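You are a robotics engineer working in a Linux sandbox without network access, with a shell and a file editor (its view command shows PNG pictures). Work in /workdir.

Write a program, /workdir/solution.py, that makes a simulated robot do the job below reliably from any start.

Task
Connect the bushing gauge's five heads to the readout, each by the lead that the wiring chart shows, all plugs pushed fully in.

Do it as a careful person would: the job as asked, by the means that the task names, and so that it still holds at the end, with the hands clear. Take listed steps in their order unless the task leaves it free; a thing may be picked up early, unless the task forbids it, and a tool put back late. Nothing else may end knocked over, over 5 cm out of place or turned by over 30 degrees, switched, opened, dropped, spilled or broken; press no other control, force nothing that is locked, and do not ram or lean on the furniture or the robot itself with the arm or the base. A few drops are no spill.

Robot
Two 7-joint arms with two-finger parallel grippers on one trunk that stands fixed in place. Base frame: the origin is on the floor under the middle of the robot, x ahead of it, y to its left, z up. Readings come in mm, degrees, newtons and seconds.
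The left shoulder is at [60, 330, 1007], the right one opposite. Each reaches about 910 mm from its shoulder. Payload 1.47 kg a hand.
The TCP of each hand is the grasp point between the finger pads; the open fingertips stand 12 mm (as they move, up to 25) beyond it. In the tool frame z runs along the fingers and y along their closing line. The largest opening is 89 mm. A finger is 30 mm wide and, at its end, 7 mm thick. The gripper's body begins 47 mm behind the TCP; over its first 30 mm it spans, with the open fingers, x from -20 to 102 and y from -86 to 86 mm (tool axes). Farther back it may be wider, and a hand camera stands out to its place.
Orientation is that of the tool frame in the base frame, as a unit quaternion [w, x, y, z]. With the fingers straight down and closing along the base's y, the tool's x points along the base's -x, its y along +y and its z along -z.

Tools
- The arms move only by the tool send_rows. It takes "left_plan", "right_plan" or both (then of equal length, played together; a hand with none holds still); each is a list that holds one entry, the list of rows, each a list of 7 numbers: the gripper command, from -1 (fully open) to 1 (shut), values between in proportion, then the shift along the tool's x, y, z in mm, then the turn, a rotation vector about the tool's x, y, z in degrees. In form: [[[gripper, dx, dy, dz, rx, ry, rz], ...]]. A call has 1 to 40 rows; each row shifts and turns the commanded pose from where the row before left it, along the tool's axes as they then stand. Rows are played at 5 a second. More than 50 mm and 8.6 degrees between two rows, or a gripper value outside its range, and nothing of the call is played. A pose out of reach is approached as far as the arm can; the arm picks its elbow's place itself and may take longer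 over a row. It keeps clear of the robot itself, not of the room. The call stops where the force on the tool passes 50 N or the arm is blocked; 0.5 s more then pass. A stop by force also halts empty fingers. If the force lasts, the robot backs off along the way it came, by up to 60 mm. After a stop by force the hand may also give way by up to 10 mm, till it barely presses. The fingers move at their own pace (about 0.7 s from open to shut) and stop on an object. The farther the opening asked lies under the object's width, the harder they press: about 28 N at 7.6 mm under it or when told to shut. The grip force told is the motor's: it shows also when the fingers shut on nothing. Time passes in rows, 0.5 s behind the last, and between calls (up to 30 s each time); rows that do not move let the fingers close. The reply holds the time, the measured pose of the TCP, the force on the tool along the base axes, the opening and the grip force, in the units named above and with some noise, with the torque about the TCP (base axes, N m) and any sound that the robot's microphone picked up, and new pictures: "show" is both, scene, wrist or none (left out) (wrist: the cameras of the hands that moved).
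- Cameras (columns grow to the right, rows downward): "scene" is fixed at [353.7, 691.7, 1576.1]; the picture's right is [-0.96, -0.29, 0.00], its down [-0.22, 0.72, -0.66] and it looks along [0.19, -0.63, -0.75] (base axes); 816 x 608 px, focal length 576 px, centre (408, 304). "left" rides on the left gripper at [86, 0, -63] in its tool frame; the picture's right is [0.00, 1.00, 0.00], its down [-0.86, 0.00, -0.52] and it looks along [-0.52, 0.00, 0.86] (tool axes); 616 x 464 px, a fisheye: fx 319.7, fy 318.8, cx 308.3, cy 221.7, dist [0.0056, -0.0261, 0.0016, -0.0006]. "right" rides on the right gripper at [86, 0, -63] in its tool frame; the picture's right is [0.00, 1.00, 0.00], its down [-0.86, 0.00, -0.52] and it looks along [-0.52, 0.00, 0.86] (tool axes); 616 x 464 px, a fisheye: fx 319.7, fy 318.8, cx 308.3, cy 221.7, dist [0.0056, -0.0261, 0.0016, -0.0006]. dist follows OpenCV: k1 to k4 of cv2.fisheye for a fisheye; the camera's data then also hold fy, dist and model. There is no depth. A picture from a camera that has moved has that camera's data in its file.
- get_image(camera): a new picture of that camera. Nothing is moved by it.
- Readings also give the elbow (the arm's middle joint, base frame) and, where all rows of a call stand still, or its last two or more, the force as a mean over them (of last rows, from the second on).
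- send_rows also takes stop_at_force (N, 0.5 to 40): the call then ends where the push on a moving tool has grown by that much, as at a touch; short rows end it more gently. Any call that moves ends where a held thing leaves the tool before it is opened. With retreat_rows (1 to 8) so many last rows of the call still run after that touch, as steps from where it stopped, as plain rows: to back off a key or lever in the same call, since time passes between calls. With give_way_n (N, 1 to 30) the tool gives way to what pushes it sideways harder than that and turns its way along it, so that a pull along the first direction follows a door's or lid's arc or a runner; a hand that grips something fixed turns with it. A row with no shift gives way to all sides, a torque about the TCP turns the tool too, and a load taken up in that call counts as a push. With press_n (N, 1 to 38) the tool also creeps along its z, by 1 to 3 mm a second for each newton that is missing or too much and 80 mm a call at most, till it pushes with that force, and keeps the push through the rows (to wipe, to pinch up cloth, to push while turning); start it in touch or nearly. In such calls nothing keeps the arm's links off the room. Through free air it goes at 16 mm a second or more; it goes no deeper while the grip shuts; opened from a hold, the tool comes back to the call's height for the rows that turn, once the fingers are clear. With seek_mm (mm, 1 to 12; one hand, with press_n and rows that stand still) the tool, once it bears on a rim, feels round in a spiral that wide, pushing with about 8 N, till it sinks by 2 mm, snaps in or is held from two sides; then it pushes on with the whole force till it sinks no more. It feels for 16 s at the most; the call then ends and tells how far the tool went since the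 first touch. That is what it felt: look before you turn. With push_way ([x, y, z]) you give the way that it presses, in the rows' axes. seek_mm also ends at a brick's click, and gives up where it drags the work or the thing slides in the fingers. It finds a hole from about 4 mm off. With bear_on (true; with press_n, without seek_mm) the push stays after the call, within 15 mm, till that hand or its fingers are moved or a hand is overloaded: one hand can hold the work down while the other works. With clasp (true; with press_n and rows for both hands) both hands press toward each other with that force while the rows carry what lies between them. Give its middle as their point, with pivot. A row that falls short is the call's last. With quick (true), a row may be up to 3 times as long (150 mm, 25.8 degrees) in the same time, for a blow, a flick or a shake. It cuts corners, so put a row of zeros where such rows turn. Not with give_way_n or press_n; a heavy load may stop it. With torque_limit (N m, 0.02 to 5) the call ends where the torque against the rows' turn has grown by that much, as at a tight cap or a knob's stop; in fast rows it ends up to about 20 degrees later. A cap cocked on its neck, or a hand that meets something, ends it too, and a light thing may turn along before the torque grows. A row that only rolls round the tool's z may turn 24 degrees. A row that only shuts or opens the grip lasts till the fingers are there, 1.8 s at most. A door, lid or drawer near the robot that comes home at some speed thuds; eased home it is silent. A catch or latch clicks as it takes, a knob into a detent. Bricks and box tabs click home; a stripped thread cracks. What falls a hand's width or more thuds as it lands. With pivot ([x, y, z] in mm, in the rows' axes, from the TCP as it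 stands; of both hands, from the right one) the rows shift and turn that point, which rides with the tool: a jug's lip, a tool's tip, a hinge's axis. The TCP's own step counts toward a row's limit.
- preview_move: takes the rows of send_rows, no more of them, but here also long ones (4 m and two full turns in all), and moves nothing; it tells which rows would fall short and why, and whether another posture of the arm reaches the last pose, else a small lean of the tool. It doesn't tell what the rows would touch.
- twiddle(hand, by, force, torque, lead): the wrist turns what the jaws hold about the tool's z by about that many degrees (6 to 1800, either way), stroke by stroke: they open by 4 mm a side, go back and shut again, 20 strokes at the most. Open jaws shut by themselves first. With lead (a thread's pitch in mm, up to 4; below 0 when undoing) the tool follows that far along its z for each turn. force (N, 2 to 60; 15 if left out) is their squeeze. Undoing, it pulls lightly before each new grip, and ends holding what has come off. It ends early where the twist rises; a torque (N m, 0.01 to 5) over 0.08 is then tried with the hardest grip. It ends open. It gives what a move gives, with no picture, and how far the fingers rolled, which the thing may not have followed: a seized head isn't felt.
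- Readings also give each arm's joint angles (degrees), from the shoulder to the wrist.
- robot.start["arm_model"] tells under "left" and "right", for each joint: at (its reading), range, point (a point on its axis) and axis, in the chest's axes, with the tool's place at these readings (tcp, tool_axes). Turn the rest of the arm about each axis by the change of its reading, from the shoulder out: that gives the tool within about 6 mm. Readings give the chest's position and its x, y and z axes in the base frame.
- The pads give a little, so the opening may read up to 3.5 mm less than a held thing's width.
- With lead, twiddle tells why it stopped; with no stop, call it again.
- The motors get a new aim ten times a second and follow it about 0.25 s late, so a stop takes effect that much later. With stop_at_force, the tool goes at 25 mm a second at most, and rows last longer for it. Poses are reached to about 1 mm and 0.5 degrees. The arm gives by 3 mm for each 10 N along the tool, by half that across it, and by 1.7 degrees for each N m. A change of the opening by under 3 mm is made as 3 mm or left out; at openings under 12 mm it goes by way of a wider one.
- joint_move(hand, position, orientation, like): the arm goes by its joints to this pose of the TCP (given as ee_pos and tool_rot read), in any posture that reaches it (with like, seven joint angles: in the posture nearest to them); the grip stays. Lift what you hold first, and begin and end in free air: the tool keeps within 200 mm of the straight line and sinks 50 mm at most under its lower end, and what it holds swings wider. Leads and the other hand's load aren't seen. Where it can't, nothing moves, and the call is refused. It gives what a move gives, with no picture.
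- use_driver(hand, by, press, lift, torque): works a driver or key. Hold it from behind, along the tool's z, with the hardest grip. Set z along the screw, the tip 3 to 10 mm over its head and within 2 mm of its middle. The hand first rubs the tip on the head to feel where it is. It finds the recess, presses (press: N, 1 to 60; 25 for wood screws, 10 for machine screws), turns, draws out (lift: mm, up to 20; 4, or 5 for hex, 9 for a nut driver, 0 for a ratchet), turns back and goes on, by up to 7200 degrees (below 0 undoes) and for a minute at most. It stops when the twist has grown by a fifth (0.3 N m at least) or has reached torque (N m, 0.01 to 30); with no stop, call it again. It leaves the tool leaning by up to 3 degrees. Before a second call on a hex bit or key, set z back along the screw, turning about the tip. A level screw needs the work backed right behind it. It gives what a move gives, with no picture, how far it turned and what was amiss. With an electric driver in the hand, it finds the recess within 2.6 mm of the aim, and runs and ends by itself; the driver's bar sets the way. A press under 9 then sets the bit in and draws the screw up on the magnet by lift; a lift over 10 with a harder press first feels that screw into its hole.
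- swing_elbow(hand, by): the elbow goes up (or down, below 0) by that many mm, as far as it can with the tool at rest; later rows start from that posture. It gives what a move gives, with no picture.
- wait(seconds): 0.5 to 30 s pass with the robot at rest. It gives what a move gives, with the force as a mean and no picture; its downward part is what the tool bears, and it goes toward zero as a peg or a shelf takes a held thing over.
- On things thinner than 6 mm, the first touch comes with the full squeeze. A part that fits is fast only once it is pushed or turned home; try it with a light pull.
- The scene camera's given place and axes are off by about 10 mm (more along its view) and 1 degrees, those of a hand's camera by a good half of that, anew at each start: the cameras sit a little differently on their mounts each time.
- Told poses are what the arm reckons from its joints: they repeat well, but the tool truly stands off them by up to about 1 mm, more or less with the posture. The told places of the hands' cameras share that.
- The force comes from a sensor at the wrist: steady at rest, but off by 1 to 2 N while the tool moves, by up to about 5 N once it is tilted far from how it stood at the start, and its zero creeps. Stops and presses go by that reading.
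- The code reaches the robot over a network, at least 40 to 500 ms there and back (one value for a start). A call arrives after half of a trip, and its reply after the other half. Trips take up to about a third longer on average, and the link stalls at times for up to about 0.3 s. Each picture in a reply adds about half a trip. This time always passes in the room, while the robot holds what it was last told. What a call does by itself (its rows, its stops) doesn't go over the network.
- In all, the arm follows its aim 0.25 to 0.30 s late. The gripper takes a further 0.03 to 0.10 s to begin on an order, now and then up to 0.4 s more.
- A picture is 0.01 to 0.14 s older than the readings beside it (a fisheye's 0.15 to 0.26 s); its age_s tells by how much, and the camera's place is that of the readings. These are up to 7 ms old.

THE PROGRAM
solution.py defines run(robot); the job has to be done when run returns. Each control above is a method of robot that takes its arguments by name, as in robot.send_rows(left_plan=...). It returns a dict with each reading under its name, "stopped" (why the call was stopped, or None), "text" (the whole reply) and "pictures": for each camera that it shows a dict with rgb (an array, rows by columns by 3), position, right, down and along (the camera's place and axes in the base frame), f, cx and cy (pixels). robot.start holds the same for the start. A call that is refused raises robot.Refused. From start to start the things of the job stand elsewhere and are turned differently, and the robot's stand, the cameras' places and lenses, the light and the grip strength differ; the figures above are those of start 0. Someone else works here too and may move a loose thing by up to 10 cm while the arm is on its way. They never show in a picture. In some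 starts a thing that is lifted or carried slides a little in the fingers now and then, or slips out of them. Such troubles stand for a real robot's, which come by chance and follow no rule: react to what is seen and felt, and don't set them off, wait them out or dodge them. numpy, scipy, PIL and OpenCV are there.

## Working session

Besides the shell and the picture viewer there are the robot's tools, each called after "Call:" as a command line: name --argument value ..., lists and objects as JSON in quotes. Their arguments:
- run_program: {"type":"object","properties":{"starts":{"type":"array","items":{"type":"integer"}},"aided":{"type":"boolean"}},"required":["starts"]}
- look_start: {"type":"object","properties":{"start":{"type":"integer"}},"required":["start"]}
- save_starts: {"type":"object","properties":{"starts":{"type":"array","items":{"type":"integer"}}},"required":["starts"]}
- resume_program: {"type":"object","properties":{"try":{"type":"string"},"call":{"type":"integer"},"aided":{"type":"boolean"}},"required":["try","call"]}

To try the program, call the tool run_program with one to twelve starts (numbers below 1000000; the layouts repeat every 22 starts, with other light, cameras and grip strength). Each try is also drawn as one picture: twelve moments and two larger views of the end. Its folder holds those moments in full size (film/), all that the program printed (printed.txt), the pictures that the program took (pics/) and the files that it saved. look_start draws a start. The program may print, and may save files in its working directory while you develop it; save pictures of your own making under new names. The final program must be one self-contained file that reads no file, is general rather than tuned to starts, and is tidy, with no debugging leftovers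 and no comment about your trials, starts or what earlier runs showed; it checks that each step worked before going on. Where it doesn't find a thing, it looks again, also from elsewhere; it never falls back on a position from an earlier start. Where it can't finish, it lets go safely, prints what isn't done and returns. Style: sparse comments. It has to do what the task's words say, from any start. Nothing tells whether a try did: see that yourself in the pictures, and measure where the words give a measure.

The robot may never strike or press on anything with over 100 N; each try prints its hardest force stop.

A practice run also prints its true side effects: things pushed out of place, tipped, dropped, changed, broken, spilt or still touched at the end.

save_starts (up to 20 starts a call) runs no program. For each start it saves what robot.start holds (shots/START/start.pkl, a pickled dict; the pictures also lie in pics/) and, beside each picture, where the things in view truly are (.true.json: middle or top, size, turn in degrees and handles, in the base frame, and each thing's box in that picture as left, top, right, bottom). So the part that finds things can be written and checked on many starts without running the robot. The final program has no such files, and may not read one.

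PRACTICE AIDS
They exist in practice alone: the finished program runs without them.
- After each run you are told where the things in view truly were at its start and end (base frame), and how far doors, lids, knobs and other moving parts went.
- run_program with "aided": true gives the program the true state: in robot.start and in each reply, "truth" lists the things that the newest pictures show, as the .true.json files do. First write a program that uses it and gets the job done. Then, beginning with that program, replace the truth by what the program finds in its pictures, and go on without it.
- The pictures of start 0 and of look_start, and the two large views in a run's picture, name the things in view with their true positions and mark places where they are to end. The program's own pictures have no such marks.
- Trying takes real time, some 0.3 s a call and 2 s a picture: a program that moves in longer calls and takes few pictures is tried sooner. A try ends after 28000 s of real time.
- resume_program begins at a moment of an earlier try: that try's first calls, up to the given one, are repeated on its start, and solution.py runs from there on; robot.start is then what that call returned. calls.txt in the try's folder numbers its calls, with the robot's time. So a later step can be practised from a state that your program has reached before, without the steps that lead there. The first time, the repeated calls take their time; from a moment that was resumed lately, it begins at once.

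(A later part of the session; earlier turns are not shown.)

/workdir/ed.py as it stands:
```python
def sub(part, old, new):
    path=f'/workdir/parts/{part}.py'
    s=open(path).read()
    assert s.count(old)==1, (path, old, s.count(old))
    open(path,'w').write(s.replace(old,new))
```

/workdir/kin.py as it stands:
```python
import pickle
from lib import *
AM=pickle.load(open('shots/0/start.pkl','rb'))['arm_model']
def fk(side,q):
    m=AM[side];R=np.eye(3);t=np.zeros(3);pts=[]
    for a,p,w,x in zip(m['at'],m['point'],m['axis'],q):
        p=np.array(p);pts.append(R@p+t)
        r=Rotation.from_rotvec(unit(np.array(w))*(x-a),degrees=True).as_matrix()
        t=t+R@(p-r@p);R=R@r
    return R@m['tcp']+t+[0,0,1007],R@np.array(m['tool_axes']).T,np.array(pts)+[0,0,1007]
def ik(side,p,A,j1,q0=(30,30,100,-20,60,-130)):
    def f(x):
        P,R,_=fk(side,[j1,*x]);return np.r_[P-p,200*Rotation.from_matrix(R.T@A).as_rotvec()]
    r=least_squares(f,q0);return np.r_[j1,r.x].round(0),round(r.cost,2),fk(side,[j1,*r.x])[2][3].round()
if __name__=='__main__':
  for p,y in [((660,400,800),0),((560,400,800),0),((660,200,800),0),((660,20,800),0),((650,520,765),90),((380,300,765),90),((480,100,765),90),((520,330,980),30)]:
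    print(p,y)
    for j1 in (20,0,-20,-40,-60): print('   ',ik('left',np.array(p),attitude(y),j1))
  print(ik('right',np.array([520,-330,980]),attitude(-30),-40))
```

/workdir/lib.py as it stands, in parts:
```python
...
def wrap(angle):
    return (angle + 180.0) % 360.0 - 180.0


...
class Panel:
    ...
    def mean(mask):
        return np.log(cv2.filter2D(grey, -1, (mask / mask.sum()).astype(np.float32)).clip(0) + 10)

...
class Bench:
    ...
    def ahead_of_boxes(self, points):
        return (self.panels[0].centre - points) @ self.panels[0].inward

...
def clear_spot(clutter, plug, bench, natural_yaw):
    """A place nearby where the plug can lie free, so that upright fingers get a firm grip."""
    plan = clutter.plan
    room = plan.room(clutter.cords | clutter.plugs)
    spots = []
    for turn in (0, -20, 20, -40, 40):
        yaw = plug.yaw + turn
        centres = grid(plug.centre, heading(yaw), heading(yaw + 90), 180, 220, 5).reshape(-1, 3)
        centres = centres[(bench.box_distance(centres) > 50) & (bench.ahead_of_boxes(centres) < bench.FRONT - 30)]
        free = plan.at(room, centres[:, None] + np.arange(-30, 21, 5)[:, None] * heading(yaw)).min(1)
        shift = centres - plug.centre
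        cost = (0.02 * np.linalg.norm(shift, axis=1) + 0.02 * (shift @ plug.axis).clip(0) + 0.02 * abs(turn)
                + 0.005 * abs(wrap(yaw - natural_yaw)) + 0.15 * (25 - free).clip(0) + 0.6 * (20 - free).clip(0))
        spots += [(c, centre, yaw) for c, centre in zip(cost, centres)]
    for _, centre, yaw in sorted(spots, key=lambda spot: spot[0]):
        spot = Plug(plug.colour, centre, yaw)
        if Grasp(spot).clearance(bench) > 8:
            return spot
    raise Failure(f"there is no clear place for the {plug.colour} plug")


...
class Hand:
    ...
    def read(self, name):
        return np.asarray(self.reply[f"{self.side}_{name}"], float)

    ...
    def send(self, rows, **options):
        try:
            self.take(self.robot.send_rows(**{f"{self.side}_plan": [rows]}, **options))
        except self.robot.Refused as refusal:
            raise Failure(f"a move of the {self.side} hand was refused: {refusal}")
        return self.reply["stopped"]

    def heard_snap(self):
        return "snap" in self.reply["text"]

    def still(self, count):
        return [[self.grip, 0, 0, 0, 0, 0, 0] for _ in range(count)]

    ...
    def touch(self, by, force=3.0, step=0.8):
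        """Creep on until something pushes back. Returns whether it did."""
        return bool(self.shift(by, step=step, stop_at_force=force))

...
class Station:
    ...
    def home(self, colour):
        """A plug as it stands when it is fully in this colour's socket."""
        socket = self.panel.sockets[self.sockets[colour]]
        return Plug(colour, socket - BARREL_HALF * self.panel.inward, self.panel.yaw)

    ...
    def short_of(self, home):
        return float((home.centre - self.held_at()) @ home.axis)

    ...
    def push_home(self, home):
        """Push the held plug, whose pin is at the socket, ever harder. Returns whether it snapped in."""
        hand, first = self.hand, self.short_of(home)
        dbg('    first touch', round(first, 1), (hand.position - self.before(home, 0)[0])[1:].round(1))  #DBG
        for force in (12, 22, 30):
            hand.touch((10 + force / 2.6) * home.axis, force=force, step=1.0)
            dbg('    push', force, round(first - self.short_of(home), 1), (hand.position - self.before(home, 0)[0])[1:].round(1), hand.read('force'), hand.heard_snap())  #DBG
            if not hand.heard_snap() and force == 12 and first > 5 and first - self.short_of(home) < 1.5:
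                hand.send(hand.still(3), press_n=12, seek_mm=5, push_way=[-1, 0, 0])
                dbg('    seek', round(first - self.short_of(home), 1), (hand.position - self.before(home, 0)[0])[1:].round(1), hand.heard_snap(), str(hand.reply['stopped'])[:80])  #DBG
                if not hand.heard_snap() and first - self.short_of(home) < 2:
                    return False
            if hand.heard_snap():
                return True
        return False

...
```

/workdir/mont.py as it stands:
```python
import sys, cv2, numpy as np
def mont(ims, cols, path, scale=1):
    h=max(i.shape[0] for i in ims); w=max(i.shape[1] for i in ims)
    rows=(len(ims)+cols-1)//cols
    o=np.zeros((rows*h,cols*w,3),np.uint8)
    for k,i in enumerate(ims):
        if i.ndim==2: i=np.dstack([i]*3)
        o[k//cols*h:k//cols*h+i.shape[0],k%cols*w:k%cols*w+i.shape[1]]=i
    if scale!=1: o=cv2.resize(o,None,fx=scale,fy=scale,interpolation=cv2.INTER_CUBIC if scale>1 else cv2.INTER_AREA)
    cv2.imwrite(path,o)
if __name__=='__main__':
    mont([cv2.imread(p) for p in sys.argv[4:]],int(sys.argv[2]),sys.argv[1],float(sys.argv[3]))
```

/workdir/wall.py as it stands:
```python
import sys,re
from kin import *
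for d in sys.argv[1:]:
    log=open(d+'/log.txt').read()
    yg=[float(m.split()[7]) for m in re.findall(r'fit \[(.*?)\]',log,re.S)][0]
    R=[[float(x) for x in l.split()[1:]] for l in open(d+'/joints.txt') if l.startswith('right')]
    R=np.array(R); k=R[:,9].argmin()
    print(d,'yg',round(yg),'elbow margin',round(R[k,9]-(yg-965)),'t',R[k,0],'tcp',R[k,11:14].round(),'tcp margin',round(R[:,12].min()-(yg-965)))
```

```bash
cd /workdir && cat check.py; python check.py runs/026_start6 | cut -c1-200 | head -120
```

```text
import sys,glob,re
args=[a for a in sys.argv[1:] if not a.startswith('-')]
for d in args:
    print('#####',d)
    out=[]
    for l in open(d+'/log.txt'):
        if re.match(r'      (mv|grip|jm|[a-z]+ \[)',l): continue
        l=l.rstrip().replace('np.float64','').replace('np.float32','').replace('array','')
        if '-v' in sys.argv: print(l[:420]); continue
        if l.startswith('=='):
            w=l.split(); out.append('\n'+w[1][0]+'-'+w[2]+' '+w[3]+('' if l.endswith('set()') else ' MISSING '+l.split('missing')[1]))
        elif l.startswith('   grasp'):
            m=re.search(r'\[(.*?)\] (\S+) cost (\S+) off (\S+) lean (\S+) (\S+) (\S+)',l); p=[round(float(x)) for x in m[1].split()]
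            out.append(f' ({p[0]},{p[1]},{m[2]})'+(f' c{m[3]} o{m[4]} l{m[5]} r{m[7]}' if float(m[3])>0.3 else ''))
        elif l.startswith('    grip short'):
            w=l.split()
            if abs(float(w[2]))>1 or not 12<float(w[3])<13.5: out.append(f' short{w[2]}/w{w[3]}')
        elif l.startswith('    push'):
            w=l.split()
            if w[1]=='30' : out.append(' push30 '+w[2]+w[-1])
        elif l.startswith('    first'): out.append(' ft'+l.split()[2])
        elif l.startswith('    inspect'):
            m=re.search(r'\[\s*(\S+?)\s*,',l); out.append(('\n' if not out[-1].startswith(' i:') else '')+' i:'+l.split()[1][0]+(m[1] if m else 'None')); out[-1]=out[-1].replace('\n','') 
        elif l.startswith('   regrip'): out.append(' regrip')
        elif l.startswith('   roll'): out.append(' ROLL')
        elif re.match(r'\s*(FAILED|STOPPED|tug|seek|push again|close hidden|close None|JOINT)',l): out.append(' ['+l.strip()[:110]+']')
    print(''.join(out).strip())
##### runs/026_start6
g-green 96.2 (476,308,126) [FAILED inject half push]
g-white 137.7 (654,521,91) [FAILED inject drop] [FAILED the white plug has slid in the fingers]
g-white 175.4 [FAILED inject moved] [FAILED the white plug is not where it was seen]
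g-white 190.5 (588,223,275) c2.2 o-8.0 l0.0 r4.6 regrip ft12.6 push30 15.6False [FAILED the white plug did not snap in]
r-blue 289.1 (689,-310,274) [FAILED inject low 4] ft10.8 [seek 5.0 [-1.   3.8] False stopped in row 3 (right hand): it sank and bears again, or is held from two side]
g-blue 335.0 (580,374,121) c2.7 o19 l0.0 r0.0 regrip [FAILED inject tilt 10] ft9.4 [seek 1.3 [5.8 0.9] False None] [FAILED the blue plug did not snap in]
g-blue 425.1 (620,391,55) [FAILED inject moved late] [close None] [FAILED the blue plug has moved]
g-blue 440.9 (620,391,55) ft7.6
r-yellow 484.8 (605,-239,277) [FAILED inject high 9] ft10.3 [seek 4.7 [-0.6 -7.4] False stopped in row 3 (right hand): it sank and bears again, or is held from two side]
g-yellow 534.5 (580,344,86) ft9.5
g-red 576.1 (529,483,96) [FAILED inject back 6, side 2.5] ft1.9
r-white 621.6 (648,-92,272) c1.5 o-8.0 l15.0 r0.0 regrip [close None] [FAILED inject half push]
r-green 675.4 (656,-276,274) [FAILED inject drop] [FAILED the green plug has slid in the fingers]
r-green 711.3 ROLL (673,-66,49) c4.1 o-20 l-22.5 r0.0 short-1.5/w12.8 regrip ft9.1 [seek 2.2 [-3.9  4.4] False None] push30 16.1False [FAILED the green plug did not snap in]
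r-green 852.3 (609,-83,82) regrip [close None] ft0.9 push30 7.3False [FAILED the green plug did not snap in]
r-red 947.8 (544,-119,281) c2.9 o19 l0.0 r0.0 regrip ft11.3 push30 9.2False [FAILED the red plug did not snap in]
r-red 1027.6 (518,-122,301) c2.2 o-8.0 l0.0 r4.6 regrip short4.2/w12.8 [FAILED the grip on the red plug is not firm]
r-red 1065.9 (484,-170,287) c1.2 o0 l0.0 r0.0 short1.7/w12.8 regrip ft8.7
g-white 1119.6 (489,293,114) ft9.0
r-green 1163.7 (568,-54,89) c12.7 o19 l0.0 r4.6 regrip ft4.8 i:y-1.2 i:rNone i:b-0.9 i:w-0.4 i:g-6.1 i:rNone i:rNone [push again green 6.1 False] i:y-0.8 i:rNone i:b-0.7 i:w-0.2 i:g-5.8 i:rNone i:rNon
g-red 1380.6 (613,216,25) c7.2 o10 l7.5 r4.6 regrip [FAILED the left hand did not reach [563. 252. 778.]]
g-green 1410.3 (615,215,34) ft10.0
g-red 1452.1 (552,246,52) c12.8 o-20 l0.0 r4.6 regrip ft8.6
r-white 1508.4 (581,-209,288) ft8.6 i:y-1.2 i:r-1. i:b-1.2 i:wNone i:g-0.6 i:wNone i:wNone i:y-0.9 i:r-2.1 i:b-0.6 i:w-0.5 i:g-0.6
g-white 1574.7 [tug white [660. 251. 747.] [589. 256. 747.] 18 [14.  0.  0.] [-43. -14.  -0.]] short4.0/w2.3
g-white 1609.7 (631,251,3) c5.0 o19 l0.0 r4.6 regrip [close None] ft5.9 push30 13.9False [FAILED the white plug did not snap in]
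g-white 1681.8 (522,326,32) c1.2 o-20 l0.0 r0.0 regrip short0.1/w6.5 [FAILED the grip on the white plug is not firm]
g-white 1721.9 (520,351,50) c0.9 o-12 l0.0 r0.0 regrip [close None] ft8.4 i:y-0.9 i:rNone i:bNone i:w-0.2 i:g-0.3 i:rNone i:bNone i:rNone i:bNone i:y-0.7 i:r-2.1 i:b-0.7 i:w-0.9 i:g-0.7
```

```bash
cd /workdir && grep -n -i -E "pass|50 N|blocked|too" runs/026_start6/log.txt | cut -c1-260 | head; echo; grep -v "changed by as much" runs/026_start6/log.txt | grep -i "stopped" | cut -c1-250; head -5 runs/026_start6/calls.txt; grep -n -i -E "5[0-9] N|force" runs/026_start6/calls.txt | grep -v stop_at_force | head
```

```text
32:      mv r 71.2 [ 558.7 -180.   756. ] [ 0.  -0.5  8.5] [ 0.2 -0.1  0.2] 21.6 -46.5 stopped in row 11 (right hand): the force on the tool changed by as much as was asked; the 
41:      mv l 88.8 [575.2 398.4 757.3] [ 0.  -0.4  7.8] [ 0.4  0.1 -0.1] 21.6 -72.7 stopped in row 13 (left hand): the force on the tool changed by as much as was asked; the  
72:      mv l 112.2 [480.9 301.9 761.1] [0.1 0.6 4.3] [0.6 0.  0. ] 21.6 -73.1 stopped in row 10 (left hand): the force on the tool changed by as much as was asked; the  
80:      mv l 126.1 [671.4 170.6 799.5] [-12.2  -0.5  -0.2] [-0.4  0.1 -0.2] 12.8 -176.1 stopped in row 13 (left hand): the force on the tool changed by as much as was asked; the  
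82:      mv l 128.7 [674.2 170.2 799.3] [-12.2  -0.1  -0.1] [ 0.5 -0.3 -1. ] 12.8 -175.3 stopped in row 10 (left hand): the force on the tool changed by as much as was asked; the  
110:      mv l 152.8 [653.4 513.2 761.1] [0.9 0.4 4.1] [ 0.3 -0.1  0.4] 21.6 -84.9 stopped in row 11 (left hand): the force on the tool changed by as much as was asked; the  
179:      mv l 217.6 [512.9 248.3 763.8] [0.9 0.6 5.9] [ 0.2 -0.4  0.4] 12.8 117.9 stopped in row 13 (left hand): the force on the tool changed by as much as was asked; the  
185:      mv l 225.2 [514.5 247.3 761.1] [ 0.3 -0.4  4.1] [ 0.5 -0.7  0.9] 22.0 118.7 stopped in row 9 (left hand): the force on the tool changed by as much as was asked; the c 
193:      mv l 242.8 [671.3 215.6 799.3] [-16.5  -0.3  -0.6] [-0.5 -0.7 -0.4] 12.8 -140.5 stopped in row 8 (left hand): the force on the tool changed by as much as was asked; the c 
195:      mv l 245.4 [669.4 215.4 798.7] [-11.4   0.    0. ] [ 0.7 -1.5 -0.6] 12.8 -140.9 stopped in row 10 (left hand): the force on the tool changed by as much as was asked; the  

    seek 5.0 [-1.   3.8] False stopped in row 3 (right hand): it sank and bears again, or is held from two side
    seek 4.7 [-0.6 -7.4] False stopped in row 3 (right hand): it sank and bears again, or is held from two side
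      mv r 818.4 [691.5 -61.5 800.8] [-18.    0.2  -0.7] [-6.6 -2.1  3.2] 12.8 -145.2 stopped in row 12 (right hand): the force on the tool passed its limit at 55 N (the readin 
1 3.7 s joint_move
2 7.3 s joint_move
3 8.8 s send_rows
4 11.5 s send_rows
5 13.5 s send_rows
```

```bash
cd /workdir && n=$(grep -n "passed its limit" runs/026_start6/log.txt | cut -d: -f1); sed -n "$((n-14)),$((n+6))p" runs/026_start6/log.txt | cut -c1-200
```

```text
      mv r 773.2 [621.8 -75.7 764.7] [ 0.1  0.  -0.4] [ 0.3  0.2 -0.1] 22.3 143.4  
      grip 774.5 0 12.8 27.8 [0.  0.2 0.1]
    grip short -0.3 12.8 [0.  0.2 0.1]
      mv r 785.1 [642.1 -58.1 810.5] [-0.1 -0.1  0.2] [ 0.3  0.5 -0.5] 12.8 -138.5  
      mv r 786.6 [649.1 -58.1 798.5] [ 0.4  0.2 -0.1] [ 0.1  0.4 -0.4] 12.8 -138.7  
      mv r 788.1 [649.5 -57.9 798.4] [-0.2  0.1 -0.1] [ 0.3  0.4 -0.5] 12.8 -138.7  
    standoff [-8.1 -0.  18.5]
      mv r 791.5 [669.6 -58.1 798.5] [-13.1  -0.9   0.9] [-2.8 -1.6  1.5] 12.8 -139.3 stopped in row 13 (right hand): the force on the tool changed by as much as was asked; the 
    first touch 9.1 [-0.9  0.9]
      mv r 793.7 [671.1 -59.  799.4] [-13.1  -0.   -0.1] [-2.4 -0.9  2.1] 12.8 -139.4 stopped in row 8 (right hand): the force on the tool changed by as much as was asked; the  
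    push 12 1.4 [-0.9  0.8] [-2.4 -0.9  2.1] False
    seek 2.2 [-3.9  4.4] False None
      mv r 815.5 [677.7 -62.  802.9] [-7.7  0.5 -2.1] [-28.5   2.3   5.8] 12.8 -145.3  
    push 22 12.6 [-3.4  2.3] [-28.5   2.3   5.8] False
      mv r 818.4 [691.5 -61.5 800.8] [-18.    0.2  -0.7] [-6.6 -2.1  3.2] 12.8 -145.2 stopped in row 12 (right hand): the force on the tool passed its limit at 55 N (the readin 
    push 30 16.1 [-3.2  1.6] [-6.6 -2.1  3.2] False
      mv r 820.9 [651.5 -61.3 800.1] [ 1.5 -0.1 -0.8] [ 0.2  0.5 -0.4] 12.8 -143.5  
   FAILED the green plug did not snap in
      mv r 833.1 [621.4 -76.3 772.5] [-0.8  1.1 -0.1] [ 0.3  0.2 -0.4] 12.8 142.6  
      mv r 836.6 [620.6 -75.2 758.4] [ 0.1 -0.3  5.9] [0.1 0.3 0.2] 12.8 142.4 stopped in row 14 (right hand): the force on the tool changed by as much as was asked; the 
      mv r 837.5 [620.7 -75.5 764.9] [ 0.   0.  -0.6] [0.1 0.2 0. ] 12.8 142.4  
```

```bash
cd /workdir && cp -r parts parts_v3 && python - <<'E'
from ed import sub
sub('p5', '''        for force in (12, 22, 30):
            hand.touch((10 + force / 2.6) * home.axis, force=force, step=1.0)
''', '''        for force in (12, 22, 30):
            borne = np.clip(-hand.read("force") @ home.axis - 3, 0, force - 3)
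            hand.touch((10 + force / 2.6) * home.axis, force=float(force - borne), step=1.0)
''')
sub('p5', '''                hand.send(hand.still(3), press_n=12, seek_mm=5, push_way=[-1, 0, 0])
''', '''                sank = hand.send(hand.still(3), press_n=12, seek_mm=5, push_way=[-1, 0, 0])
''')
sub('p5', '''                if not hand.heard_snap() and first - self.short_of(home) < 2:
''', '''                if not hand.heard_snap() and (not sank or first - self.short_of(home) < 2):
''')
sub('p2b', '''                + 0.005 * abs(wrap(yaw - natural_yaw)) + 0.15 * (25 - free).clip(0) + 0.6 * (20 - free).clip(0))
''', '''                + 0.005 * abs(wrap(yaw - natural_yaw)) + 0.15 * (25 - free).clip(0) + 0.6 * (20 - free).clip(0)
                + 0.05 * (bench.ahead_of_boxes(centres) - bench.FRONT + 70).clip(0))
''')
E
./mk; grep -h "seek" runs/*/log.txt | cut -c1-140 | sort | uniq -c | sort -rn | head -30
```

```text
      1     seek 9.7 t: 184.3
      1     seek 9.3 t: 295.8
      1     seek 9.3 t: 263.0
      1     seek 9.2 t: 216.9
      1     seek 8.6 t: 95.9
      1     seek 6.9 [-0.9  4.2] False None
      1     seek 6.4 t: 143.0
      1     seek 5.4 [0.4 1.1] False stopped in row 3 (right hand): it sank and bears again, or is held from two side
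      1     seek 5.2 [-0.4  0.1] False stopped in row 3 (left hand): it sank and bears again, or is held from two sides
      1     seek 5.2 [-0.   3.2] False stopped in row 3 (right hand): it sank and bears again, or is held from two side
      1     seek 5.1 [-0.4  5. ] False stopped in row 3 (left hand): it sank and bears again, or is held from two sides
      1     seek 5.0 [-1.   3.8] False stopped in row 3 (right hand): it sank and bears again, or is held from two side
      1     seek 4.8 [ 0.5 -7.1] False stopped in row 3 (left hand): it sank and bears again, or is held from two sides
      1     seek 4.7 [-0.6 -7.4] False stopped in row 3 (right hand): it sank and bears again, or is held from two side
      1     seek 4.7 [ 0.9 -8.5] False stopped in row 3 (left hand): it sank and bears again, or is held from two sides
      1     seek 4.5 [ 0.5 -7.5] False stopped in row 3 (left hand): it sank and bears again, or is held from two sides
      1     seek 4.3 [ 0.9 -3.1] False stopped in row 3 (left hand): it sank and bears again, or is held from two sides
      1     seek 4.2 [-0.5 -7.1] False stopped in row 3 (right hand): it sank and bears again, or is held from two side
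      1     seek 2.9 [-0.5 -3.8] False stopped in row 3 (right hand): it sank and bears again, or is held from two side
      1     seek 2.2 [-3.9  4.4] False None
      1     seek 12.3 t: 529.3
      1     seek 12.1 t: 369.2
      1     seek 11.9 t: 496.7
      1     seek 11.2 t: 335.1
      1     seek 10.4 t: 442.2
      1     seek 10.0 [-0.7  3.2] True stopped in row 3 (right hand): it sank and bears again, or is held from two side
      1     seek 1.3 [5.8 0.9] False None
```

```bash
cd /workdir && grep -h -A6 "seek 6.9" runs/*/log.txt | cut -c1-140; python - <<'E'
from ed import sub
sub('p5', '''sank = hand.send(hand.still(3)''', '''hand.send(hand.still(3)''')
sub('p5', '''(not sank or first - self.short_of(home) < 2)''', '''first - self.short_of(home) < 2.5''')
E
./mk
```

```text
    seek 6.9 [-0.9  4.2] False None
      mv l 288.5 [633.9 154.1 799.5] [-14.7  -0.2  -1.2] [-2.9 -0.5 -1.8] 12.8 -135.8 stopped in row 15 (left hand): the force on the tool c
    push 22 10.6 [-1.2  3. ] [-2.9 -0.5 -1.8] True
      grip 289.7 22.0 22.3 0.1 [-0.4 -0.4  0.1]
      mv l 291.5 [620. 154. 860.] [-0.1 -0.1  0.9] [-0.4 -0.2 -0.1] 22.3 -137.8  
      mv l 293.0 [580.  153.9 960. ] [ 0.1  0.1 -0.3] [-0.4 -0.4  0. ] 22.3 -139.8  
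      jm 294.6 [505.1 195.7 977.9] None [ -71.7   22.2   97.4  115.7  -23.7   68.9 -135.1] [ 141.9  413.  1280.9]
```

Call:
run_program --starts '[44,45,47,48,49,50,51,52]'

```text
start 44: the program ran to its end; ended at 623 s after 279 calls; force stops 0; side effects: none; picture: runs/027_start44/film.png
truly, at the start (base frame, mm): yellow lead middle [668.0, -58.0, 743.0]; yellow plug middle [667.0, 236.0, 746.0], turned 178.0 degrees; yellow plug middle [670.0, -353.0, 746.0], turned 5.0 degrees; red lead middle [537.0, 167.0, 743.0]; red plug middle [586.0, 458.0, 746.0], turned 139.0 degrees; red plug middle [488.0, -123.0, 746.0], turned -8.0 degrees; blue lead middle [609.0, -26.0, 743.0]; blue plug middle [625.0, 268.0, 746.0], turned -3.0 degrees; blue plug middle [590.0, -320.0, 746.0], turned 176.0 degrees; white lead middle [651.0, 91.0, 743.0]; white plug middle [647.0, 386.0, 746.0], turned -179.0 degrees; white plug middle [658.0, -204.0, 746.0], turned 2.0 degrees; green lead middle [565.0, 42.0, 743.0]; green plug middle [576.0, 336.0, 746.0], turned 177.0 degrees; green plug middle [554.0, -253.0, 746.0], turned -2.0 degrees; master bushing middle [778.0, 210.0, 831.0], turned -90.0 degrees
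truly, at the end (base frame, mm): yellow lead middle [599.0, 80.0, 756.0]; yellow plug middle [675.0, 300.0, 780.0], turned 89.0 degrees; yellow plug middle [675.0, -65.0, 780.0], turned 92.0 degrees; red lead middle [562.0, 52.0, 759.0]; red plug middle [675.0, 255.0, 780.0], turned -90.0 degrees; red plug middle [675.0, -155.0, 780.0], turned 89.0 degrees; blue lead middle [580.0, 70.0, 757.0]; blue plug middle [675.0, 210.0, 780.0], turned 90.0 degrees; blue plug middle [675.0, -20.0, 780.0], turned -85.0 degrees; white lead middle [558.0, 11.0, 759.0]; white plug middle [675.0, 165.0, 780.0], turned -90.0 degrees; white plug middle [674.0, -199.0, 780.0], turned -91.0 degrees; green lead middle [547.0, 9.0, 757.0]; green plug middle [675.0, 120.0, 780.0], turned 95.0 degrees; green plug middle [675.0, -110.0, 780.0], turned -91.0 degrees; master bushing middle [778.0, 210.0, 831.0], turned -90.0 degrees
All five leads are connected.

start 45: the program ran to its end; ended at 745 s after 320 calls; force stops 0; side effects: none; picture: runs/027_start45/film.png
truly, at the start (base frame, mm): yellow lead middle [564.0, 23.0, 743.0]; yellow plug middle [606.0, 314.0, 746.0], turned 169.0 degrees; yellow plug middle [521.0, -268.0, 746.0], turned 7.0 degrees; red lead middle [450.0, 158.0, 743.0]; red plug middle [468.0, 452.0, 746.0], turned -7.0 degrees; red plug middle [434.0, -136.0, 746.0], turned 177.0 degrees; blue lead middle [568.0, 144.0, 743.0]; blue plug middle [559.0, 438.0, 746.0], turned 0.0 degrees; blue plug middle [566.0, -149.0, 746.0], turned 177.0 degrees; white lead middle [488.0, 23.0, 743.0]; white plug middle [523.0, 309.0, 746.0], turned -171.0 degrees; white plug middle [435.0, -262.0, 746.0], turned -9.0 degrees; green lead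 middle [477.0, 62.0, 743.0]; green plug middle [472.0, 354.0, 746.0], turned 176.0 degrees; green plug middle [482.0, -231.0, 746.0], turned -4.0 degrees; master bushing middle [728.0, 260.0, 831.0], turned -90.0 degrees
truly, at the end (base frame, mm): yellow lead middle [506.0, 152.0, 755.0]; yellow plug middle [625.0, 350.0, 780.0], turned -89.0 degrees; yellow plug middle [624.0, -16.0, 780.0], turned 63.0 degrees; red lead middle [516.0, 96.0, 760.0]; red plug middle [625.0, 305.0, 780.0], turned -85.0 degrees; red plug middle [625.0, -105.0, 780.0], turned -120.0 degrees; blue lead middle [521.0, 166.0, 753.0]; blue plug middle [625.0, 260.0, 780.0], turned -90.0 degrees; blue plug middle [625.0, 30.0, 780.0], turned -95.0 degrees; white lead middle [499.0, 35.0, 757.0]; white plug middle [625.0, 215.0, 780.0], turned -89.0 degrees; white plug middle [625.0, -150.0, 780.0], turned -93.0 degrees; green lead middle [499.0, 82.0, 755.0]; green plug middle [625.0, 170.0, 780.0], turned -79.0 degrees; green plug middle [625.0, -60.0, 780.0], turned 94.0 degrees; master bushing middle [728.0, 260.0, 831.0], turned -90.0 degrees
All five leads are connected.

start 47: the program ran to its end; ended at 619 s after 251 calls; force stops 0; side effects: none; picture: runs/027_start47/film.png
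truly, at the start (base frame, mm): yellow lead middle [634.0, -148.0, 743.0]; yellow plug middle [583.0, 142.0, 746.0], turned -179.0 degrees; yellow plug middle [685.0, -438.0, 746.0], turned 81.0 degrees; red lead middle [471.0, -29.0, 743.0]; red plug middle [466.0, 266.0, 746.0], turned 25.0 degrees; red plug middle [475.0, -324.0, 746.0], turned 3.0 degrees; blue lead middle [629.0, -42.0, 744.0]; blue plug middle [640.0, 252.0, 746.0], turned -2.0 degrees; blue plug middle [615.0, -335.0, 746.0], turned 178.0 degrees; white lead middle [515.0, -132.0, 743.0]; white plug middle [542.0, 162.0, 747.0], turned 177.0 degrees; white plug middle [490.0, -425.0, 746.0], turned -5.0 degrees; green lead middle [536.0, 4.0, 743.0]; green plug middle [545.0, 299.0, 746.0], turned 178.0 degrees; green plug middle [530.0, -290.0, 746.0], turned -1.0 degrees
truly, at the end (base frame, mm): yellow lead middle [560.0, -4.0, 758.0]; yellow plug middle [675.0, 200.0, 780.0], turned 16.0 degrees; yellow plug middle [675.0, -165.0, 780.0], turned 93.0 degrees; red lead middle [559.0, -52.0, 763.0]; red plug middle [675.0, 155.0, 780.0], turned -84.0 degrees; red plug middle [675.0, -255.0, 780.0], turned 96.0 degrees; blue lead middle [537.0, 31.0, 756.0]; blue plug middle [675.0, 110.0, 780.0], turned -88.0 degrees; blue plug middle [675.0, -120.0, 780.0], turned -93.0 degrees; white lead middle [552.0, -119.0, 757.0]; white plug middle [675.0, 65.0, 780.0], turned -89.0 degrees; white plug middle [675.0, -300.0, 780.0], turned -96.0 degrees; green lead middle [547.0, -54.0, 757.0]; green plug middle [675.0, 20.0, 780.0], turned 87.0 degrees; green plug middle [675.0, -210.0, 780.0], turned -91.0 degrees; master bushing middle [778.0, 110.0, 831.0], turned -90.0 degrees
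All five leads are connected.

start 48: the program ran to its end; ended at 677 s after 280 calls; force stops 0; side effects: none; picture: runs/027_start48/film.png
truly, at the start (base frame, mm): yellow lead middle [549.0, -2.0, 743.0]; yellow plug middle [563.0, 292.0, 746.0], turned 175.0 degrees; yellow plug middle [534.0, -297.0, 746.0], turned 1.0 degrees; red lead middle [383.0, 105.0, 743.0]; red plug middle [388.0, 400.0, 746.0], turned 66.0 degrees; red plug middle [378.0, -190.0, 746.0], turned 1.0 degrees; blue lead middle [534.0, 140.0, 743.0]; blue plug middle [544.0, 434.0, 746.0], turned -1.0 degrees; blue plug middle [524.0, -155.0, 746.0], turned 178.0 degrees; white lead middle [473.0, 129.0, 743.0]; white plug middle [477.0, 423.0, 746.0], turned 179.0 degrees; white plug middle [470.0, -166.0, 746.0], turned 0.0 degrees; green lead middle [435.0, 28.0, 743.0]; green plug middle [441.0, 323.0, 746.0], turned 178.0 degrees; green plug middle [431.0, -266.0, 746.0], turned 0.0 degrees; master bushing middle [678.0, 260.0, 831.0], turned -90.0 degrees
truly, at the end (base frame, mm): yellow lead middle [462.0, 154.0, 756.0]; yellow plug middle [575.0, 350.0, 780.0], turned -75.0 degrees; yellow plug middle [575.0, -15.0, 780.0], turned 105.0 degrees; red lead middle [462.0, 100.0, 762.0]; red plug middle [575.0, 305.0, 780.0], turned -89.0 degrees; red plug middle [575.0, -105.0, 780.0], turned -96.0 degrees; blue lead middle [465.0, 170.0, 756.0]; blue plug middle [575.0, 260.0, 780.0], turned -90.0 degrees; blue plug middle [575.0, 30.0, 780.0], turned -97.0 degrees; white lead middle [466.0, 54.0, 755.0]; white plug middle [575.0, 215.0, 780.0], turned 86.0 degrees; white plug middle [575.0, -150.0, 780.0], turned -90.0 degrees; green lead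 middle [437.0, 71.0, 755.0]; green plug middle [575.0, 170.0, 780.0], turned 87.0 degrees; green plug middle [575.0, -60.0, 780.0], turned -94.0 degrees; master bushing middle [678.0, 260.0, 831.0], turned -90.0 degrees
All five leads are connected.

start 49: the program ran to its end; ended at 647 s after 304 calls; force stops 0; side effects: none; picture: runs/027_start49/film.png
truly, at the start (base frame, mm): yellow lead middle [613.0, -88.0, 743.0]; yellow plug middle [584.0, 206.0, 746.0], turned -176.0 degrees; yellow plug middle [641.0, -381.0, 746.0], turned 10.0 degrees; red lead middle [550.0, -86.0, 743.0]; red plug middle [538.0, 209.0, 746.0], turned 148.0 degrees; red plug middle [561.0, -380.0, 746.0], turned 4.0 degrees; blue lead middle [630.0, 69.0, 743.0]; blue plug middle [608.0, 363.0, 746.0], turned 5.0 degrees; blue plug middle [651.0, -225.0, 746.0], turned -176.0 degrees; white lead middle [569.0, 26.0, 743.0]; white plug middle [562.0, 321.0, 746.0], turned -179.0 degrees; white plug middle [579.0, -268.0, 746.0], turned 2.0 degrees; green lead middle [499.0, -8.0, 743.0]; green plug middle [509.0, 286.0, 746.0], turned 178.0 degrees; green plug middle [490.0, -303.0, 746.0], turned -1.0 degrees; master bushing middle [778.0, 160.0, 831.0], turned -90.0 degrees
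truly, at the end (base frame, mm): yellow lead middle [571.0, 33.0, 760.0]; yellow plug middle [675.0, 250.0, 780.0], turned -90.0 degrees; yellow plug middle [675.0, -115.0, 780.0], turned -96.0 degrees; red lead middle [566.0, -14.0, 759.0]; red plug middle [675.0, 205.0, 780.0], turned -89.0 degrees; red plug middle [675.0, -205.0, 780.0], turned -136.0 degrees; blue lead middle [565.0, 17.0, 761.0]; blue plug middle [675.0, 160.0, 780.0], turned -88.0 degrees; blue plug middle [675.0, -70.0, 780.0], turned -90.0 degrees; white lead middle [563.0, -41.0, 756.0]; white plug middle [675.0, 115.0, 780.0], turned 90.0 degrees; white plug middle [675.0, -250.0, 780.0], turned -92.0 degrees; green lead middle [532.0, -22.0, 762.0]; green plug middle [675.0, 70.0, 780.0], turned -88.0 degrees; green plug middle [675.0, -160.0, 780.0], turned 93.0 degrees; master bushing middle [778.0, 160.0, 831.0], turned -90.0 degrees
Trying again: the grip on the blue plug is not firm.
Trying again: the grip on the blue plug is not firm.
All five leads are connected.

start 50: the program ran to its end; ended at 586 s after 270 calls; force stops 0; side effects: none; picture: runs/027_start50/film.png
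truly, at the start (base frame, mm): yellow lead middle [591.0, 50.0, 743.0]; yellow plug middle [579.0, 340.0, 746.0], turned -175.0 degrees; yellow plug middle [606.0, -241.0, 746.0], turned 12.0 degrees; red lead middle [552.0, 189.0, 743.0]; red plug middle [530.0, 482.0, 746.0], turned -176.0 degrees; red plug middle [577.0, -105.0, 746.0], turned 6.0 degrees; blue lead middle [668.0, -18.0, 743.0]; blue plug middle [609.0, 265.0, 746.0], turned 28.0 degrees; blue plug middle [688.0, -312.0, 746.0], turned -177.0 degrees; white lead middle [653.0, 226.0, 743.0]; white plug middle [653.0, 521.0, 746.0], turned 180.0 degrees; white plug middle [656.0, -69.0, 746.0], turned 1.0 degrees; green lead middle [595.0, 44.0, 744.0]; green plug middle [476.0, 308.0, 746.0], turned -145.0 degrees; green plug middle [651.0, -242.0, 746.0], turned 10.0 degrees; master bushing middle [778.0, 260.0, 831.0], turned -90.0 degrees
truly, at the end (base frame, mm): yellow lead middle [558.0, 150.0, 755.0]; yellow plug middle [675.0, 350.0, 780.0], turned -91.0 degrees; yellow plug middle [675.0, -15.0, 780.0], turned -100.0 degrees; red lead middle [560.0, 100.0, 759.0]; red plug middle [675.0, 305.0, 780.0], turned 65.0 degrees; red plug middle [675.0, -105.0, 780.0], turned -93.0 degrees; blue lead middle [528.0, 142.0, 756.0]; blue plug middle [675.0, 260.0, 780.0], turned -91.0 degrees; blue plug middle [675.0, 30.0, 780.0], turned -91.0 degrees; white lead middle [597.0, 67.0, 755.0]; white plug middle [675.0, 215.0, 780.0], turned -95.0 degrees; white plug middle [674.0, -150.0, 779.0], turned 87.0 degrees; green lead middle [554.0, 22.0, 762.0]; green plug middle [675.0, 170.0, 780.0], turned 89.0 degrees; green plug middle [675.0, -60.0, 780.0], turned 94.0 degrees; master bushing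 middle [778.0, 260.0, 831.0], turned -90.0 degrees
All five leads are connected.

start 51: the program ran to its end; ended at 645 s after 294 calls; force stops 0; side effects: none; picture: runs/027_start51/film.png
truly, at the start (base frame, mm): yellow lead middle [599.0, 169.0, 743.0]; yellow plug middle [659.0, 452.0, 746.0], turned 159.0 degrees; yellow plug middle [629.0, -116.0, 746.0], turned 17.0 degrees; red lead middle [462.0, 152.0, 743.0]; red plug middle [478.0, 446.0, 746.0], turned 1.0 degrees; red plug middle [446.0, -142.0, 746.0], turned 1.0 degrees; blue lead middle [599.0, 71.0, 744.0]; blue plug middle [507.0, 341.0, 747.0], turned 32.0 degrees; blue plug middle [614.0, -221.0, 746.0], turned -179.0 degrees; white lead middle [536.0, 71.0, 743.0]; white plug middle [527.0, 366.0, 746.0], turned 180.0 degrees; white plug middle [548.0, -224.0, 746.0], turned 6.0 degrees; green lead middle [473.0, 30.0, 743.0]; green plug middle [488.0, 324.0, 746.0], turned 174.0 degrees; green plug middle [469.0, -264.0, 746.0], turned 0.0 degrees
truly, at the end (base frame, mm): yellow lead middle [513.0, 148.0, 756.0]; yellow plug middle [625.0, 350.0, 780.0], turned -89.0 degrees; yellow plug middle [625.0, -15.0, 780.0], turned -92.0 degrees; red lead middle [511.0, 100.0, 761.0]; red plug middle [625.0, 305.0, 780.0], turned -88.0 degrees; red plug middle [625.0, -105.0, 780.0], turned 98.0 degrees; blue lead middle [501.0, 115.0, 756.0]; blue plug middle [625.0, 260.0, 780.0], turned -83.0 degrees; blue plug middle [625.0, 30.0, 780.0], turned -86.0 degrees; white lead middle [514.0, 34.0, 754.0]; white plug middle [625.0, 215.0, 780.0], turned 86.0 degrees; white plug middle [625.0, -150.0, 780.0], turned -96.0 degrees; green lead middle [482.0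, 56.0, 755.0]; green plug middle [625.0, 170.0, 780.0], turned 86.0 degrees; green plug middle [625.0, -60.0, 780.0], turned -157.0 degrees; master bushing middle [728.0, 260.0, 831.0], turned -90.0 degrees
Trying again: the grip on the yellow plug is not firm.
All five leads are connected.

start 52: the program ran to its end; ended at 619 s after 264 calls; force stops 0; side effects: none; picture: runs/027_start52/film.png
truly, at the start (base frame, mm): yellow lead middle [598.0, 35.0, 743.0]; yellow plug middle [598.0, 330.0, 746.0], turned 178.0 degrees; yellow plug middle [598.0, -260.0, 746.0], turned 6.0 degrees; red lead middle [528.0, 131.0, 743.0]; red plug middle [558.0, 423.0, 746.0], turned -10.0 degrees; red plug middle [469.0, -154.0, 747.0], turned 160.0 degrees; blue lead middle [641.0, 39.0, 743.0]; blue plug middle [638.0, 333.0, 746.0], turned 1.0 degrees; blue plug middle [642.0, -256.0, 746.0], turned 180.0 degrees; white lead middle [565.0, 63.0, 743.0]; white plug middle [579.0, 357.0, 746.0], turned 173.0 degrees; white plug middle [567.0, -232.0, 746.0], turned 1.0 degrees; green lead middle [505.0, 67.0, 743.0]; green plug middle [508.0, 361.0, 746.0], turned 179.0 degrees; green plug middle [506.0, -228.0, 746.0], turned 1.0 degrees
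truly, at the end (base frame, mm): yellow lead middle [560.0, 97.0, 755.0]; yellow plug middle [675.0, 300.0, 780.0], turned -80.0 degrees; yellow plug middle [675.0, -65.0, 780.0], turned 100.0 degrees; red lead middle [562.0, 49.0, 762.0]; red plug middle [675.0, 255.0, 780.0], turned 75.0 degrees; red plug middle [675.0, -155.0, 780.0], turned 92.0 degrees; blue lead middle [559.0, 99.0, 756.0]; blue plug middle [675.0, 210.0, 780.0], turned 51.0 degrees; blue plug middle [675.0, -20.0, 780.0], turned -92.0 degrees; white lead middle [553.0, -7.0, 756.0]; white plug middle [675.0, 165.0, 780.0], turned 84.0 degrees; white plug middle [675.0, -200.0, 780.0], turned -93.0 degrees; green lead middle [531.0, 3.0, 756.0]; green plug middle [675.0, 120.0, 780.0], turned 86.0 degrees; green plug middle [675.0, -110.0, 780.0], turned 93.0 degrees; master bushing middle [778.0, 210.0, 831.0], turned -90.0 degrees
All five leads are connected.
```

```bash
cd /workdir && python check.py runs/027_start44 runs/027_start45 runs/027_start49 runs/027_start50 runs/027_start51 | cut -c1-260; python wall.py runs/027_start*; grep -l blocked runs/027*/log.txt
```

```text
##### runs/027_start44
r-white 97.9 ROLL (640,-205,271) c0.5 o-8.0 l10.0 r0.0 regrip ft8.7
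r-blue 179.7 (591,-321,267) ft8.1
g-white 220.7 (638,320,86) c0.5 o-8.0 l-10.0 r0.0 regrip ft8.5
r-yellow 281.9 (671,-354,271) ft9.3
g-green 322.0 (576,337,88) c2.9 o-4 l0.0 r4.6 regrip ft7.9
g-yellow 379.7 (643,248,109) c1.5 o-8.0 l-15.0 r0.0 regrip ft8.3
g-blue 438.4 (600,349,95) ft9.8
r-red 482.2 (489,-124,260) ft8.8
g-red 522.2 (560,337,76) ft8.5
r-green 563.1 (556,-278,265) ft7.4 i:y0.1 i:r0.2 i:b0.4 i:w0.8 i:g0.6 i:y0. i:r-0.4 i:b0.4 i:w-0.1 i:g-0.
##### runs/027_start45
r-blue 101.2 (565,-148,267) ft8.7
r-yellow 145.3 (520,-268,262) ft8.3
r-green 190.0 (481,-231,265) ft7.0
g-yellow 232.0 (605,335,96) c1.9 o-8.0 l-17.5 r0.0 regrip ft5.4
g-green 294.9 (469,351,91) c2.3 o-8.0 l0.0 r4.6 regrip ft6.1
r-red 355.3 (434,-136,267) c2.1 o-8.0 l0.0 r4.6 regrip ft8.3
r-white 413.9 (430,-260,264) ft8.9
g-white 454.3 (518,313,72) c21.4 o-8.0 l0.0 r4.6 [tug white [518. 313. 746.] [499. 251. 746.] 72 [24. -0.  0.] [-14. -43.  -0.]] short2.6/w5.2
g-white 492.4 (525,276,66) c35.2 o-20 l0.0 r4.6 [tug white [525. 276. 746.] [435.  52. 746.] 72 [90. -0.  0.] [-22. -69.  -0.]] short0.4/w3.5
g-white 538.3 (483,206,94) c39.4 o19 l0.0 r4.6 [tug white [483. 206. 746.] [412. -39. 746.] 66 [90. -0.  0.] [-31. -70.  -0.]] short0.0/w2.9
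g-blue 584.2 (570,479,77) ft6.5
g-red 625.1 (467,394,102) ft6.4
g-white 666.5 (469,226,98) c2.6 o-8.0 l0.0 r4.6 regrip ft6.3 i:y-0.3 i:r-0.3 i:b-0.1 i:w0.2 i:g0.1 i:y-0.1 i:r-0.4 i:b0. i:w0.1 i:g-0.1
##### runs/027_start49
[FAILED <function prepare.<locals>.<lambda> at 0x7f2222acc0e0> (370, 200, 930)]
r-blue 111.5 (651,-226,275) c1.5 o-8.0 l15.0 r0.0 regrip short4.5/w12.9 [FAILED the grip on the blue plug is not firm]
r-blue 150.5 (604,-261,274) short3.8/w12.9 regrip short3.4/w12.9 [FAILED the grip on the blue plug is not firm]
r-blue 188.5 [tug blue [ 606. -266.  746.] [ 605. -226.  746.] -84 [-42.  -0.  -0.] [-5. 45.  0.]] short3.9/w6.2
r-yellow 222.3 (641,-383,276) ft5.1
r-green 263.8 (490,-304,268) ft6.7
g-green 303.6 (506,288,89) ft6.8
g-white 345.1 (559,321,92) ft6.3
g-blue 386.7 (608,355,104) ft7.0
r-red 429.8 (561,-382,272) ft6.2
g-red 469.1 (530,195,85) ft7.4
g-yellow 508.5 (575,239,95) ft6.4
r-white 548.9 (570,-284,268) ft6.9
r-blue 587.4 (489,-302,258) ft6.2 i:y0.1 i:r0.1 i:b0.3 i:w0.7 i:g0.5 i:y-0. i:r-0.4 i:b0.5 i:w0.2 i:g-0.
##### runs/027_start50
g-green 94.0 (474,309,126) ft7.4
g-blue 137.5 (608,266,117) c1.2 o-16 l-2.5 r0.0 regrip ft5.5
g-white 196.2 (652,521,90) ft6.0
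r-blue 241.7 (684,-251,273) regrip ft7.1
r-yellow 299.6 (605,-242,277) ft7.0
g-red 339.3 (529,483,96) ft6.4
g-yellow 381.2 (572,384,101) ft8.1
r-white 422.1 (636,-105,259) c0.9 o-8.0 l10.0 r0.0 regrip ft14.3
r-red 475.6 (569,-100,286) c2.4 o-8.0 l0.0 r4.6 regrip ft7.0
r-green 526.9 (657,-271,287) ft7.5 i:y0.7 i:r0.7 i:b0.9 i:w1.3 i:g1.1 i:y-0.1 i:r-0.2 i:b0.2 i:w-0.2 i:g0.
##### runs/027_start51
g-green 95.9 (489,324,84) c2.6 o-8.0 l0.0 r4.6 regrip ft9.8
g-white 152.7 (527,365,93) c1.4 o5 l0.0 r0.0 regrip ft8.8
g-blue 211.2 (502,348,102) ft8.4
r-blue 256.9 (617,-216,274) ft9.9
r-yellow 300.1 (623,-78,301) c4.1 o-20 l22.5 r0.0 regrip short3.4/w12.7 [FAILED the grip on the yellow plug is not firm]
r-yellow 345.1 (523,-130,272) c2.2 o-8.0 l0.0 r4.6 regrip ft8.3
r-green 402.6 (463,-259,261) ft7.6
g-yellow 444.6 (639,411,65) c2.6 o15 l-7.5 r0.0 regrip ft8.6
r-red 504.8 (444,-136,286) ft6.8
g-red 544.6 (470,392,81) ft8.0
r-white 585.9 (546,-248,266) ft7.6 i:y-0.1 i:r-0.1 i:b-0. i:w0.5 i:g0.2 i:y0. i:r0. i:b0.6 i:w0.5 i:g0.5
runs/027_start44 yg 210 elbow margin 292 t 35.6 tcp [ 607. -178.  855.] tcp margin 350
runs/027_start45 yg 260 elbow margin 263 t 36.4 tcp [ 552. -130.  853.] tcp margin 386
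runs/027_start47 yg 109 elbow margin 356 t 39.1 tcp [ 613. -272.  856.] tcp margin 367
runs/027_start48 yg 260 elbow margin 236 t 676.6 tcp [ 500. -260.  980.] tcp margin 357
runs/027_start49 yg 161 elbow margin 320 t 51.1 tcp [ 599. -230.  860.] tcp margin 369
runs/027_start50 yg 260 elbow margin 266 t 34.3 tcp [ 605. -135.  851.] tcp margin 385
runs/027_start51 yg 259 elbow margin 261 t 35.8 tcp [ 563. -138.  850.] tcp margin 398
runs/027_start52 yg 209 elbow margin 296 t 37.8 tcp [ 605. -176.  851.] tcp margin 445
```

```bash
cd /workdir && head -30 runs/027_start49/log.txt | cut -c1-200; ls runs/027_start49/pics | head -20; grep -c "FAILED <function" runs/02*/log.txt runs/01[89]*/log.txt | grep -v ":0"
```

```text
      jm 3.7 [ 500.5 -260.   980.2] None [ -87.7   24.1  105.8  119.2  -24.6   69.5 -141.5] [ 115.  -434.1 1279.9]
      jm 7.1 [475.6 200.1 916.8] None [ -76.5   70.8  110.5  146.7  -91.1   76.7 -103.1] [ 170.9  582.  1120.9]
      mv l 8.6 [475.6 200.1 916.8] [ 0.1 -0.1 -0.3] [ 0.1  0.  -0.5] 88.9 -103.1  
   row 1.2 [672.4 159.5 783.3] 1.4
      mv l 11.1 [607.8 157.9 864.6] [-0.3  0.4  0.3] [ 0.1  0.3 -0.1] 88.9 -90.6  
      mv l 12.9 [584.1 227.3 857.1] [ 0.3  0.2 -0.1] [0.2 0.1 0. ] 88.9 -113.1  
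      mv l 14.8 [618.5 158.2 890.3] [ 0.5  0.2 -0.1] [-0.1 -0.3  0.1] 88.9 -125.0  
      mv l 17.8 [605.7  97.  857.1] [-0.8  0.   0.2] [0.  0.4 0. ] 88.9 -65.7  
      mv l 20.5 [587.7 123.2 870.3] [ 0.3 -0.7  0.4] [ 0.1 -0.1  0. ] 88.9 -49.5  
   FAILED <function prepare.<locals>.<lambda> at 0x7f2222acc0e0> (370, 200, 930)
      mv l 22.2 [580.  122.5 960. ] [-0.2 -0.4 -0.1] [ 0.3  0.3 -0.4] 88.9 -51.2  
      jm 24.3 [505.7 280.  906.7] None [ -86.3   80.8  107.3  146.   -96.6   78.2 -116.4] [ 129.2  613.1 1068.9]
      mv l 25.7 [505.7 280.  906.7] [-0.1  0.1  0.4] [ 0.4 -0.1 -0.4] 88.9 -116.4  
   row 1.2 [670.4 161.  785.6] 1.7
      mv l 28.4 [605.8 159.  866.9] [ 0.3  0.3 -0.4] [ 0.2  0.2 -0.4] 88.9 -93.7  
      mv l 30.3 [581.6 228.4 859.4] [ 0.1 -0.2  0.1] [ 0.1  0.2 -0.3] 88.9 -113.6  
      mv l 32.1 [616.4 159.4 892.6] [-0.3 -0.1 -0.8] [ 0.3 -0.1  0. ] 88.9 -123.3  
      mv l 35.2 [604.   98.1 859.4] [0.3 0.1 0.5] [ 0.2  0.1 -0.4] 88.9 -65.2  
      mv l 37.8 [585.8 124.2 872.6] [-0.2 -0.1  0.1] [ 0.   0.  -0.3] 88.9 -46.7  
   fit [ -0.52   2.35  13.81  -0.36   0.24   0.65 688.66 161.   779.59  -0.05] [4, 5, 4, 3, 2] 0.09 0.21
      mv l 41.0 [580.  124.1 960. ] [ 0.6 -0.5  0.3] [ 0.1  0.  -0.3] 88.9 -48.3  
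      jm 43.6 [500.  400.3 980.4] None [ -90.3   55.7  108.   116.   -52.    89.  -138.9] [ 109.1  563.1 1185.9]
      jm 45.5 [ 534.3 -149.   906.3] None [ -64.6   37.6   94.4  133.2  -78.4   48.6 -101.9] [ 183.1 -466.  1242. ]
      mv r 46.9 [ 534.3 -149.   906.3] [0.  0.2 0. ] [ 0.3 -0.5 -0.3] 88.9 -101.9  
   row 1.2 [ 687.2 -160.8  785.7] -1.3
      mv r 49.2 [ 622.6 -159.4  867. ] [-0.4  0.9 -0.6] [ 0.  -0.1  0.1] 88.9 -80.2  
      mv r 51.1 [ 599.  -228.9  859.5] [ 0.1 -0.6  0.7] [-0.2 -0.2 -0.2] 88.9 -117.4  
      mv r 53.0 [ 633.2 -159.6  892.7] [-0.4  0.4 -0.3] [ 0.1 -0.5 -0.4] 88.9 -133.3  
      mv r 55.9 [620.4 -98.4 859.5] [0.4 0.2 0.2] [-0.2 -0.1 -0.2] 88.9 -71.8  
      mv r 58.5 [ 602.4 -124.7  872.7] [ 0.2  0.  -0.3] [ 0.1 -0.2 -0.6] 88.9 -61.4  
000_left.json
000_left.png
000_right.json
000_right.png
000_scene.json
000_scene.png
004_left.json
004_left.png
005_left.json
005_left.png
006_left.json
006_left.png
008_left.json
008_left.png
009_left.json
009_left.png
010_left.json
010_left.png
014_left.json
014_left.png
runs/027_start49/log.txt:1
```

```bash
cd /workdir && cat pic.py | head -30; cat t5.py | head -30; grep -h "   fit" runs/*/log.txt | awk '{gsub(/[\[\]]/," "); print $2,$3,$4,$5,$6,$7}' | python -c "
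import sys,numpy as np
a=np.array([[float(x) for x in l.split()] for l in sys.stdin]); a=np.unique(a.round(0),axis=0); print(len(a),a.mean(0),a.std(0),a.min(0),a.max(0))"
```

```text
"""pic.py RUN T0 T1 [side] [scale]: montage of pictures between these times"""
import sys,glob,json,cv2
from mont import mont
d,a,b=sys.argv[1],float(sys.argv[2]),float(sys.argv[3]); side=sys.argv[4] if len(sys.argv)>4 else ''
import re
calls=[(int(l.split()[0]),float(l.split()[1])) for l in open(d+'/calls.txt')]
print(json.load(open(sorted(glob.glob(d+'/pics/*.json'))[5])).keys())
from geo import load
import lib,glob,json,time,re
from lib import *
lib.dbg=lambda *a:0
for s in (0,1,2,10):
    d=f'runs/009_start{s}/'
    fits=[np.array(re.sub(r'\s+',' ',m).split(),float) for m in re.findall(r'fit \[(.*?)\]',open(d+'printed.txt').read(),re.S)]
    bench=Bench([Panel(f[6:9],f[9]) for f in fits])
    for side,f,k in (('left',fits[0],-1),('right',fits[1],-3)):
        v=View(load(sorted(glob.glob(d+f'pics/*_{side}.png'))[k]),f[:6])
        P=Plan(v,bench,v.position+[80,0,0],0,640,380,1.0)
        g=np.median(P.rgb[P.seen&(P.rgb.max(2)>30)],axis=0)
        o=[]
        for c in COLOURS:
            for p in P.plugs(c)[:1]:
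                m=p.outline(v.position,P.rays,5,-11,11)>0
                o.append(f'{c[0]}{np.median(P.rgb[m],axis=0).round().astype(int)}')
        print(s,side[0],g.round(),*o)
102 [ 0.94117647  0.14705882  0.01960784 -0.03921569  0.09803922 -0.11764706] [2.9266307  3.39953013 6.88559222 0.31064666 0.43181795 0.44927213] [ -8. -11. -14.  -1.  -1.  -1.] [ 8.  7. 17.  1.  1.  1.]
```

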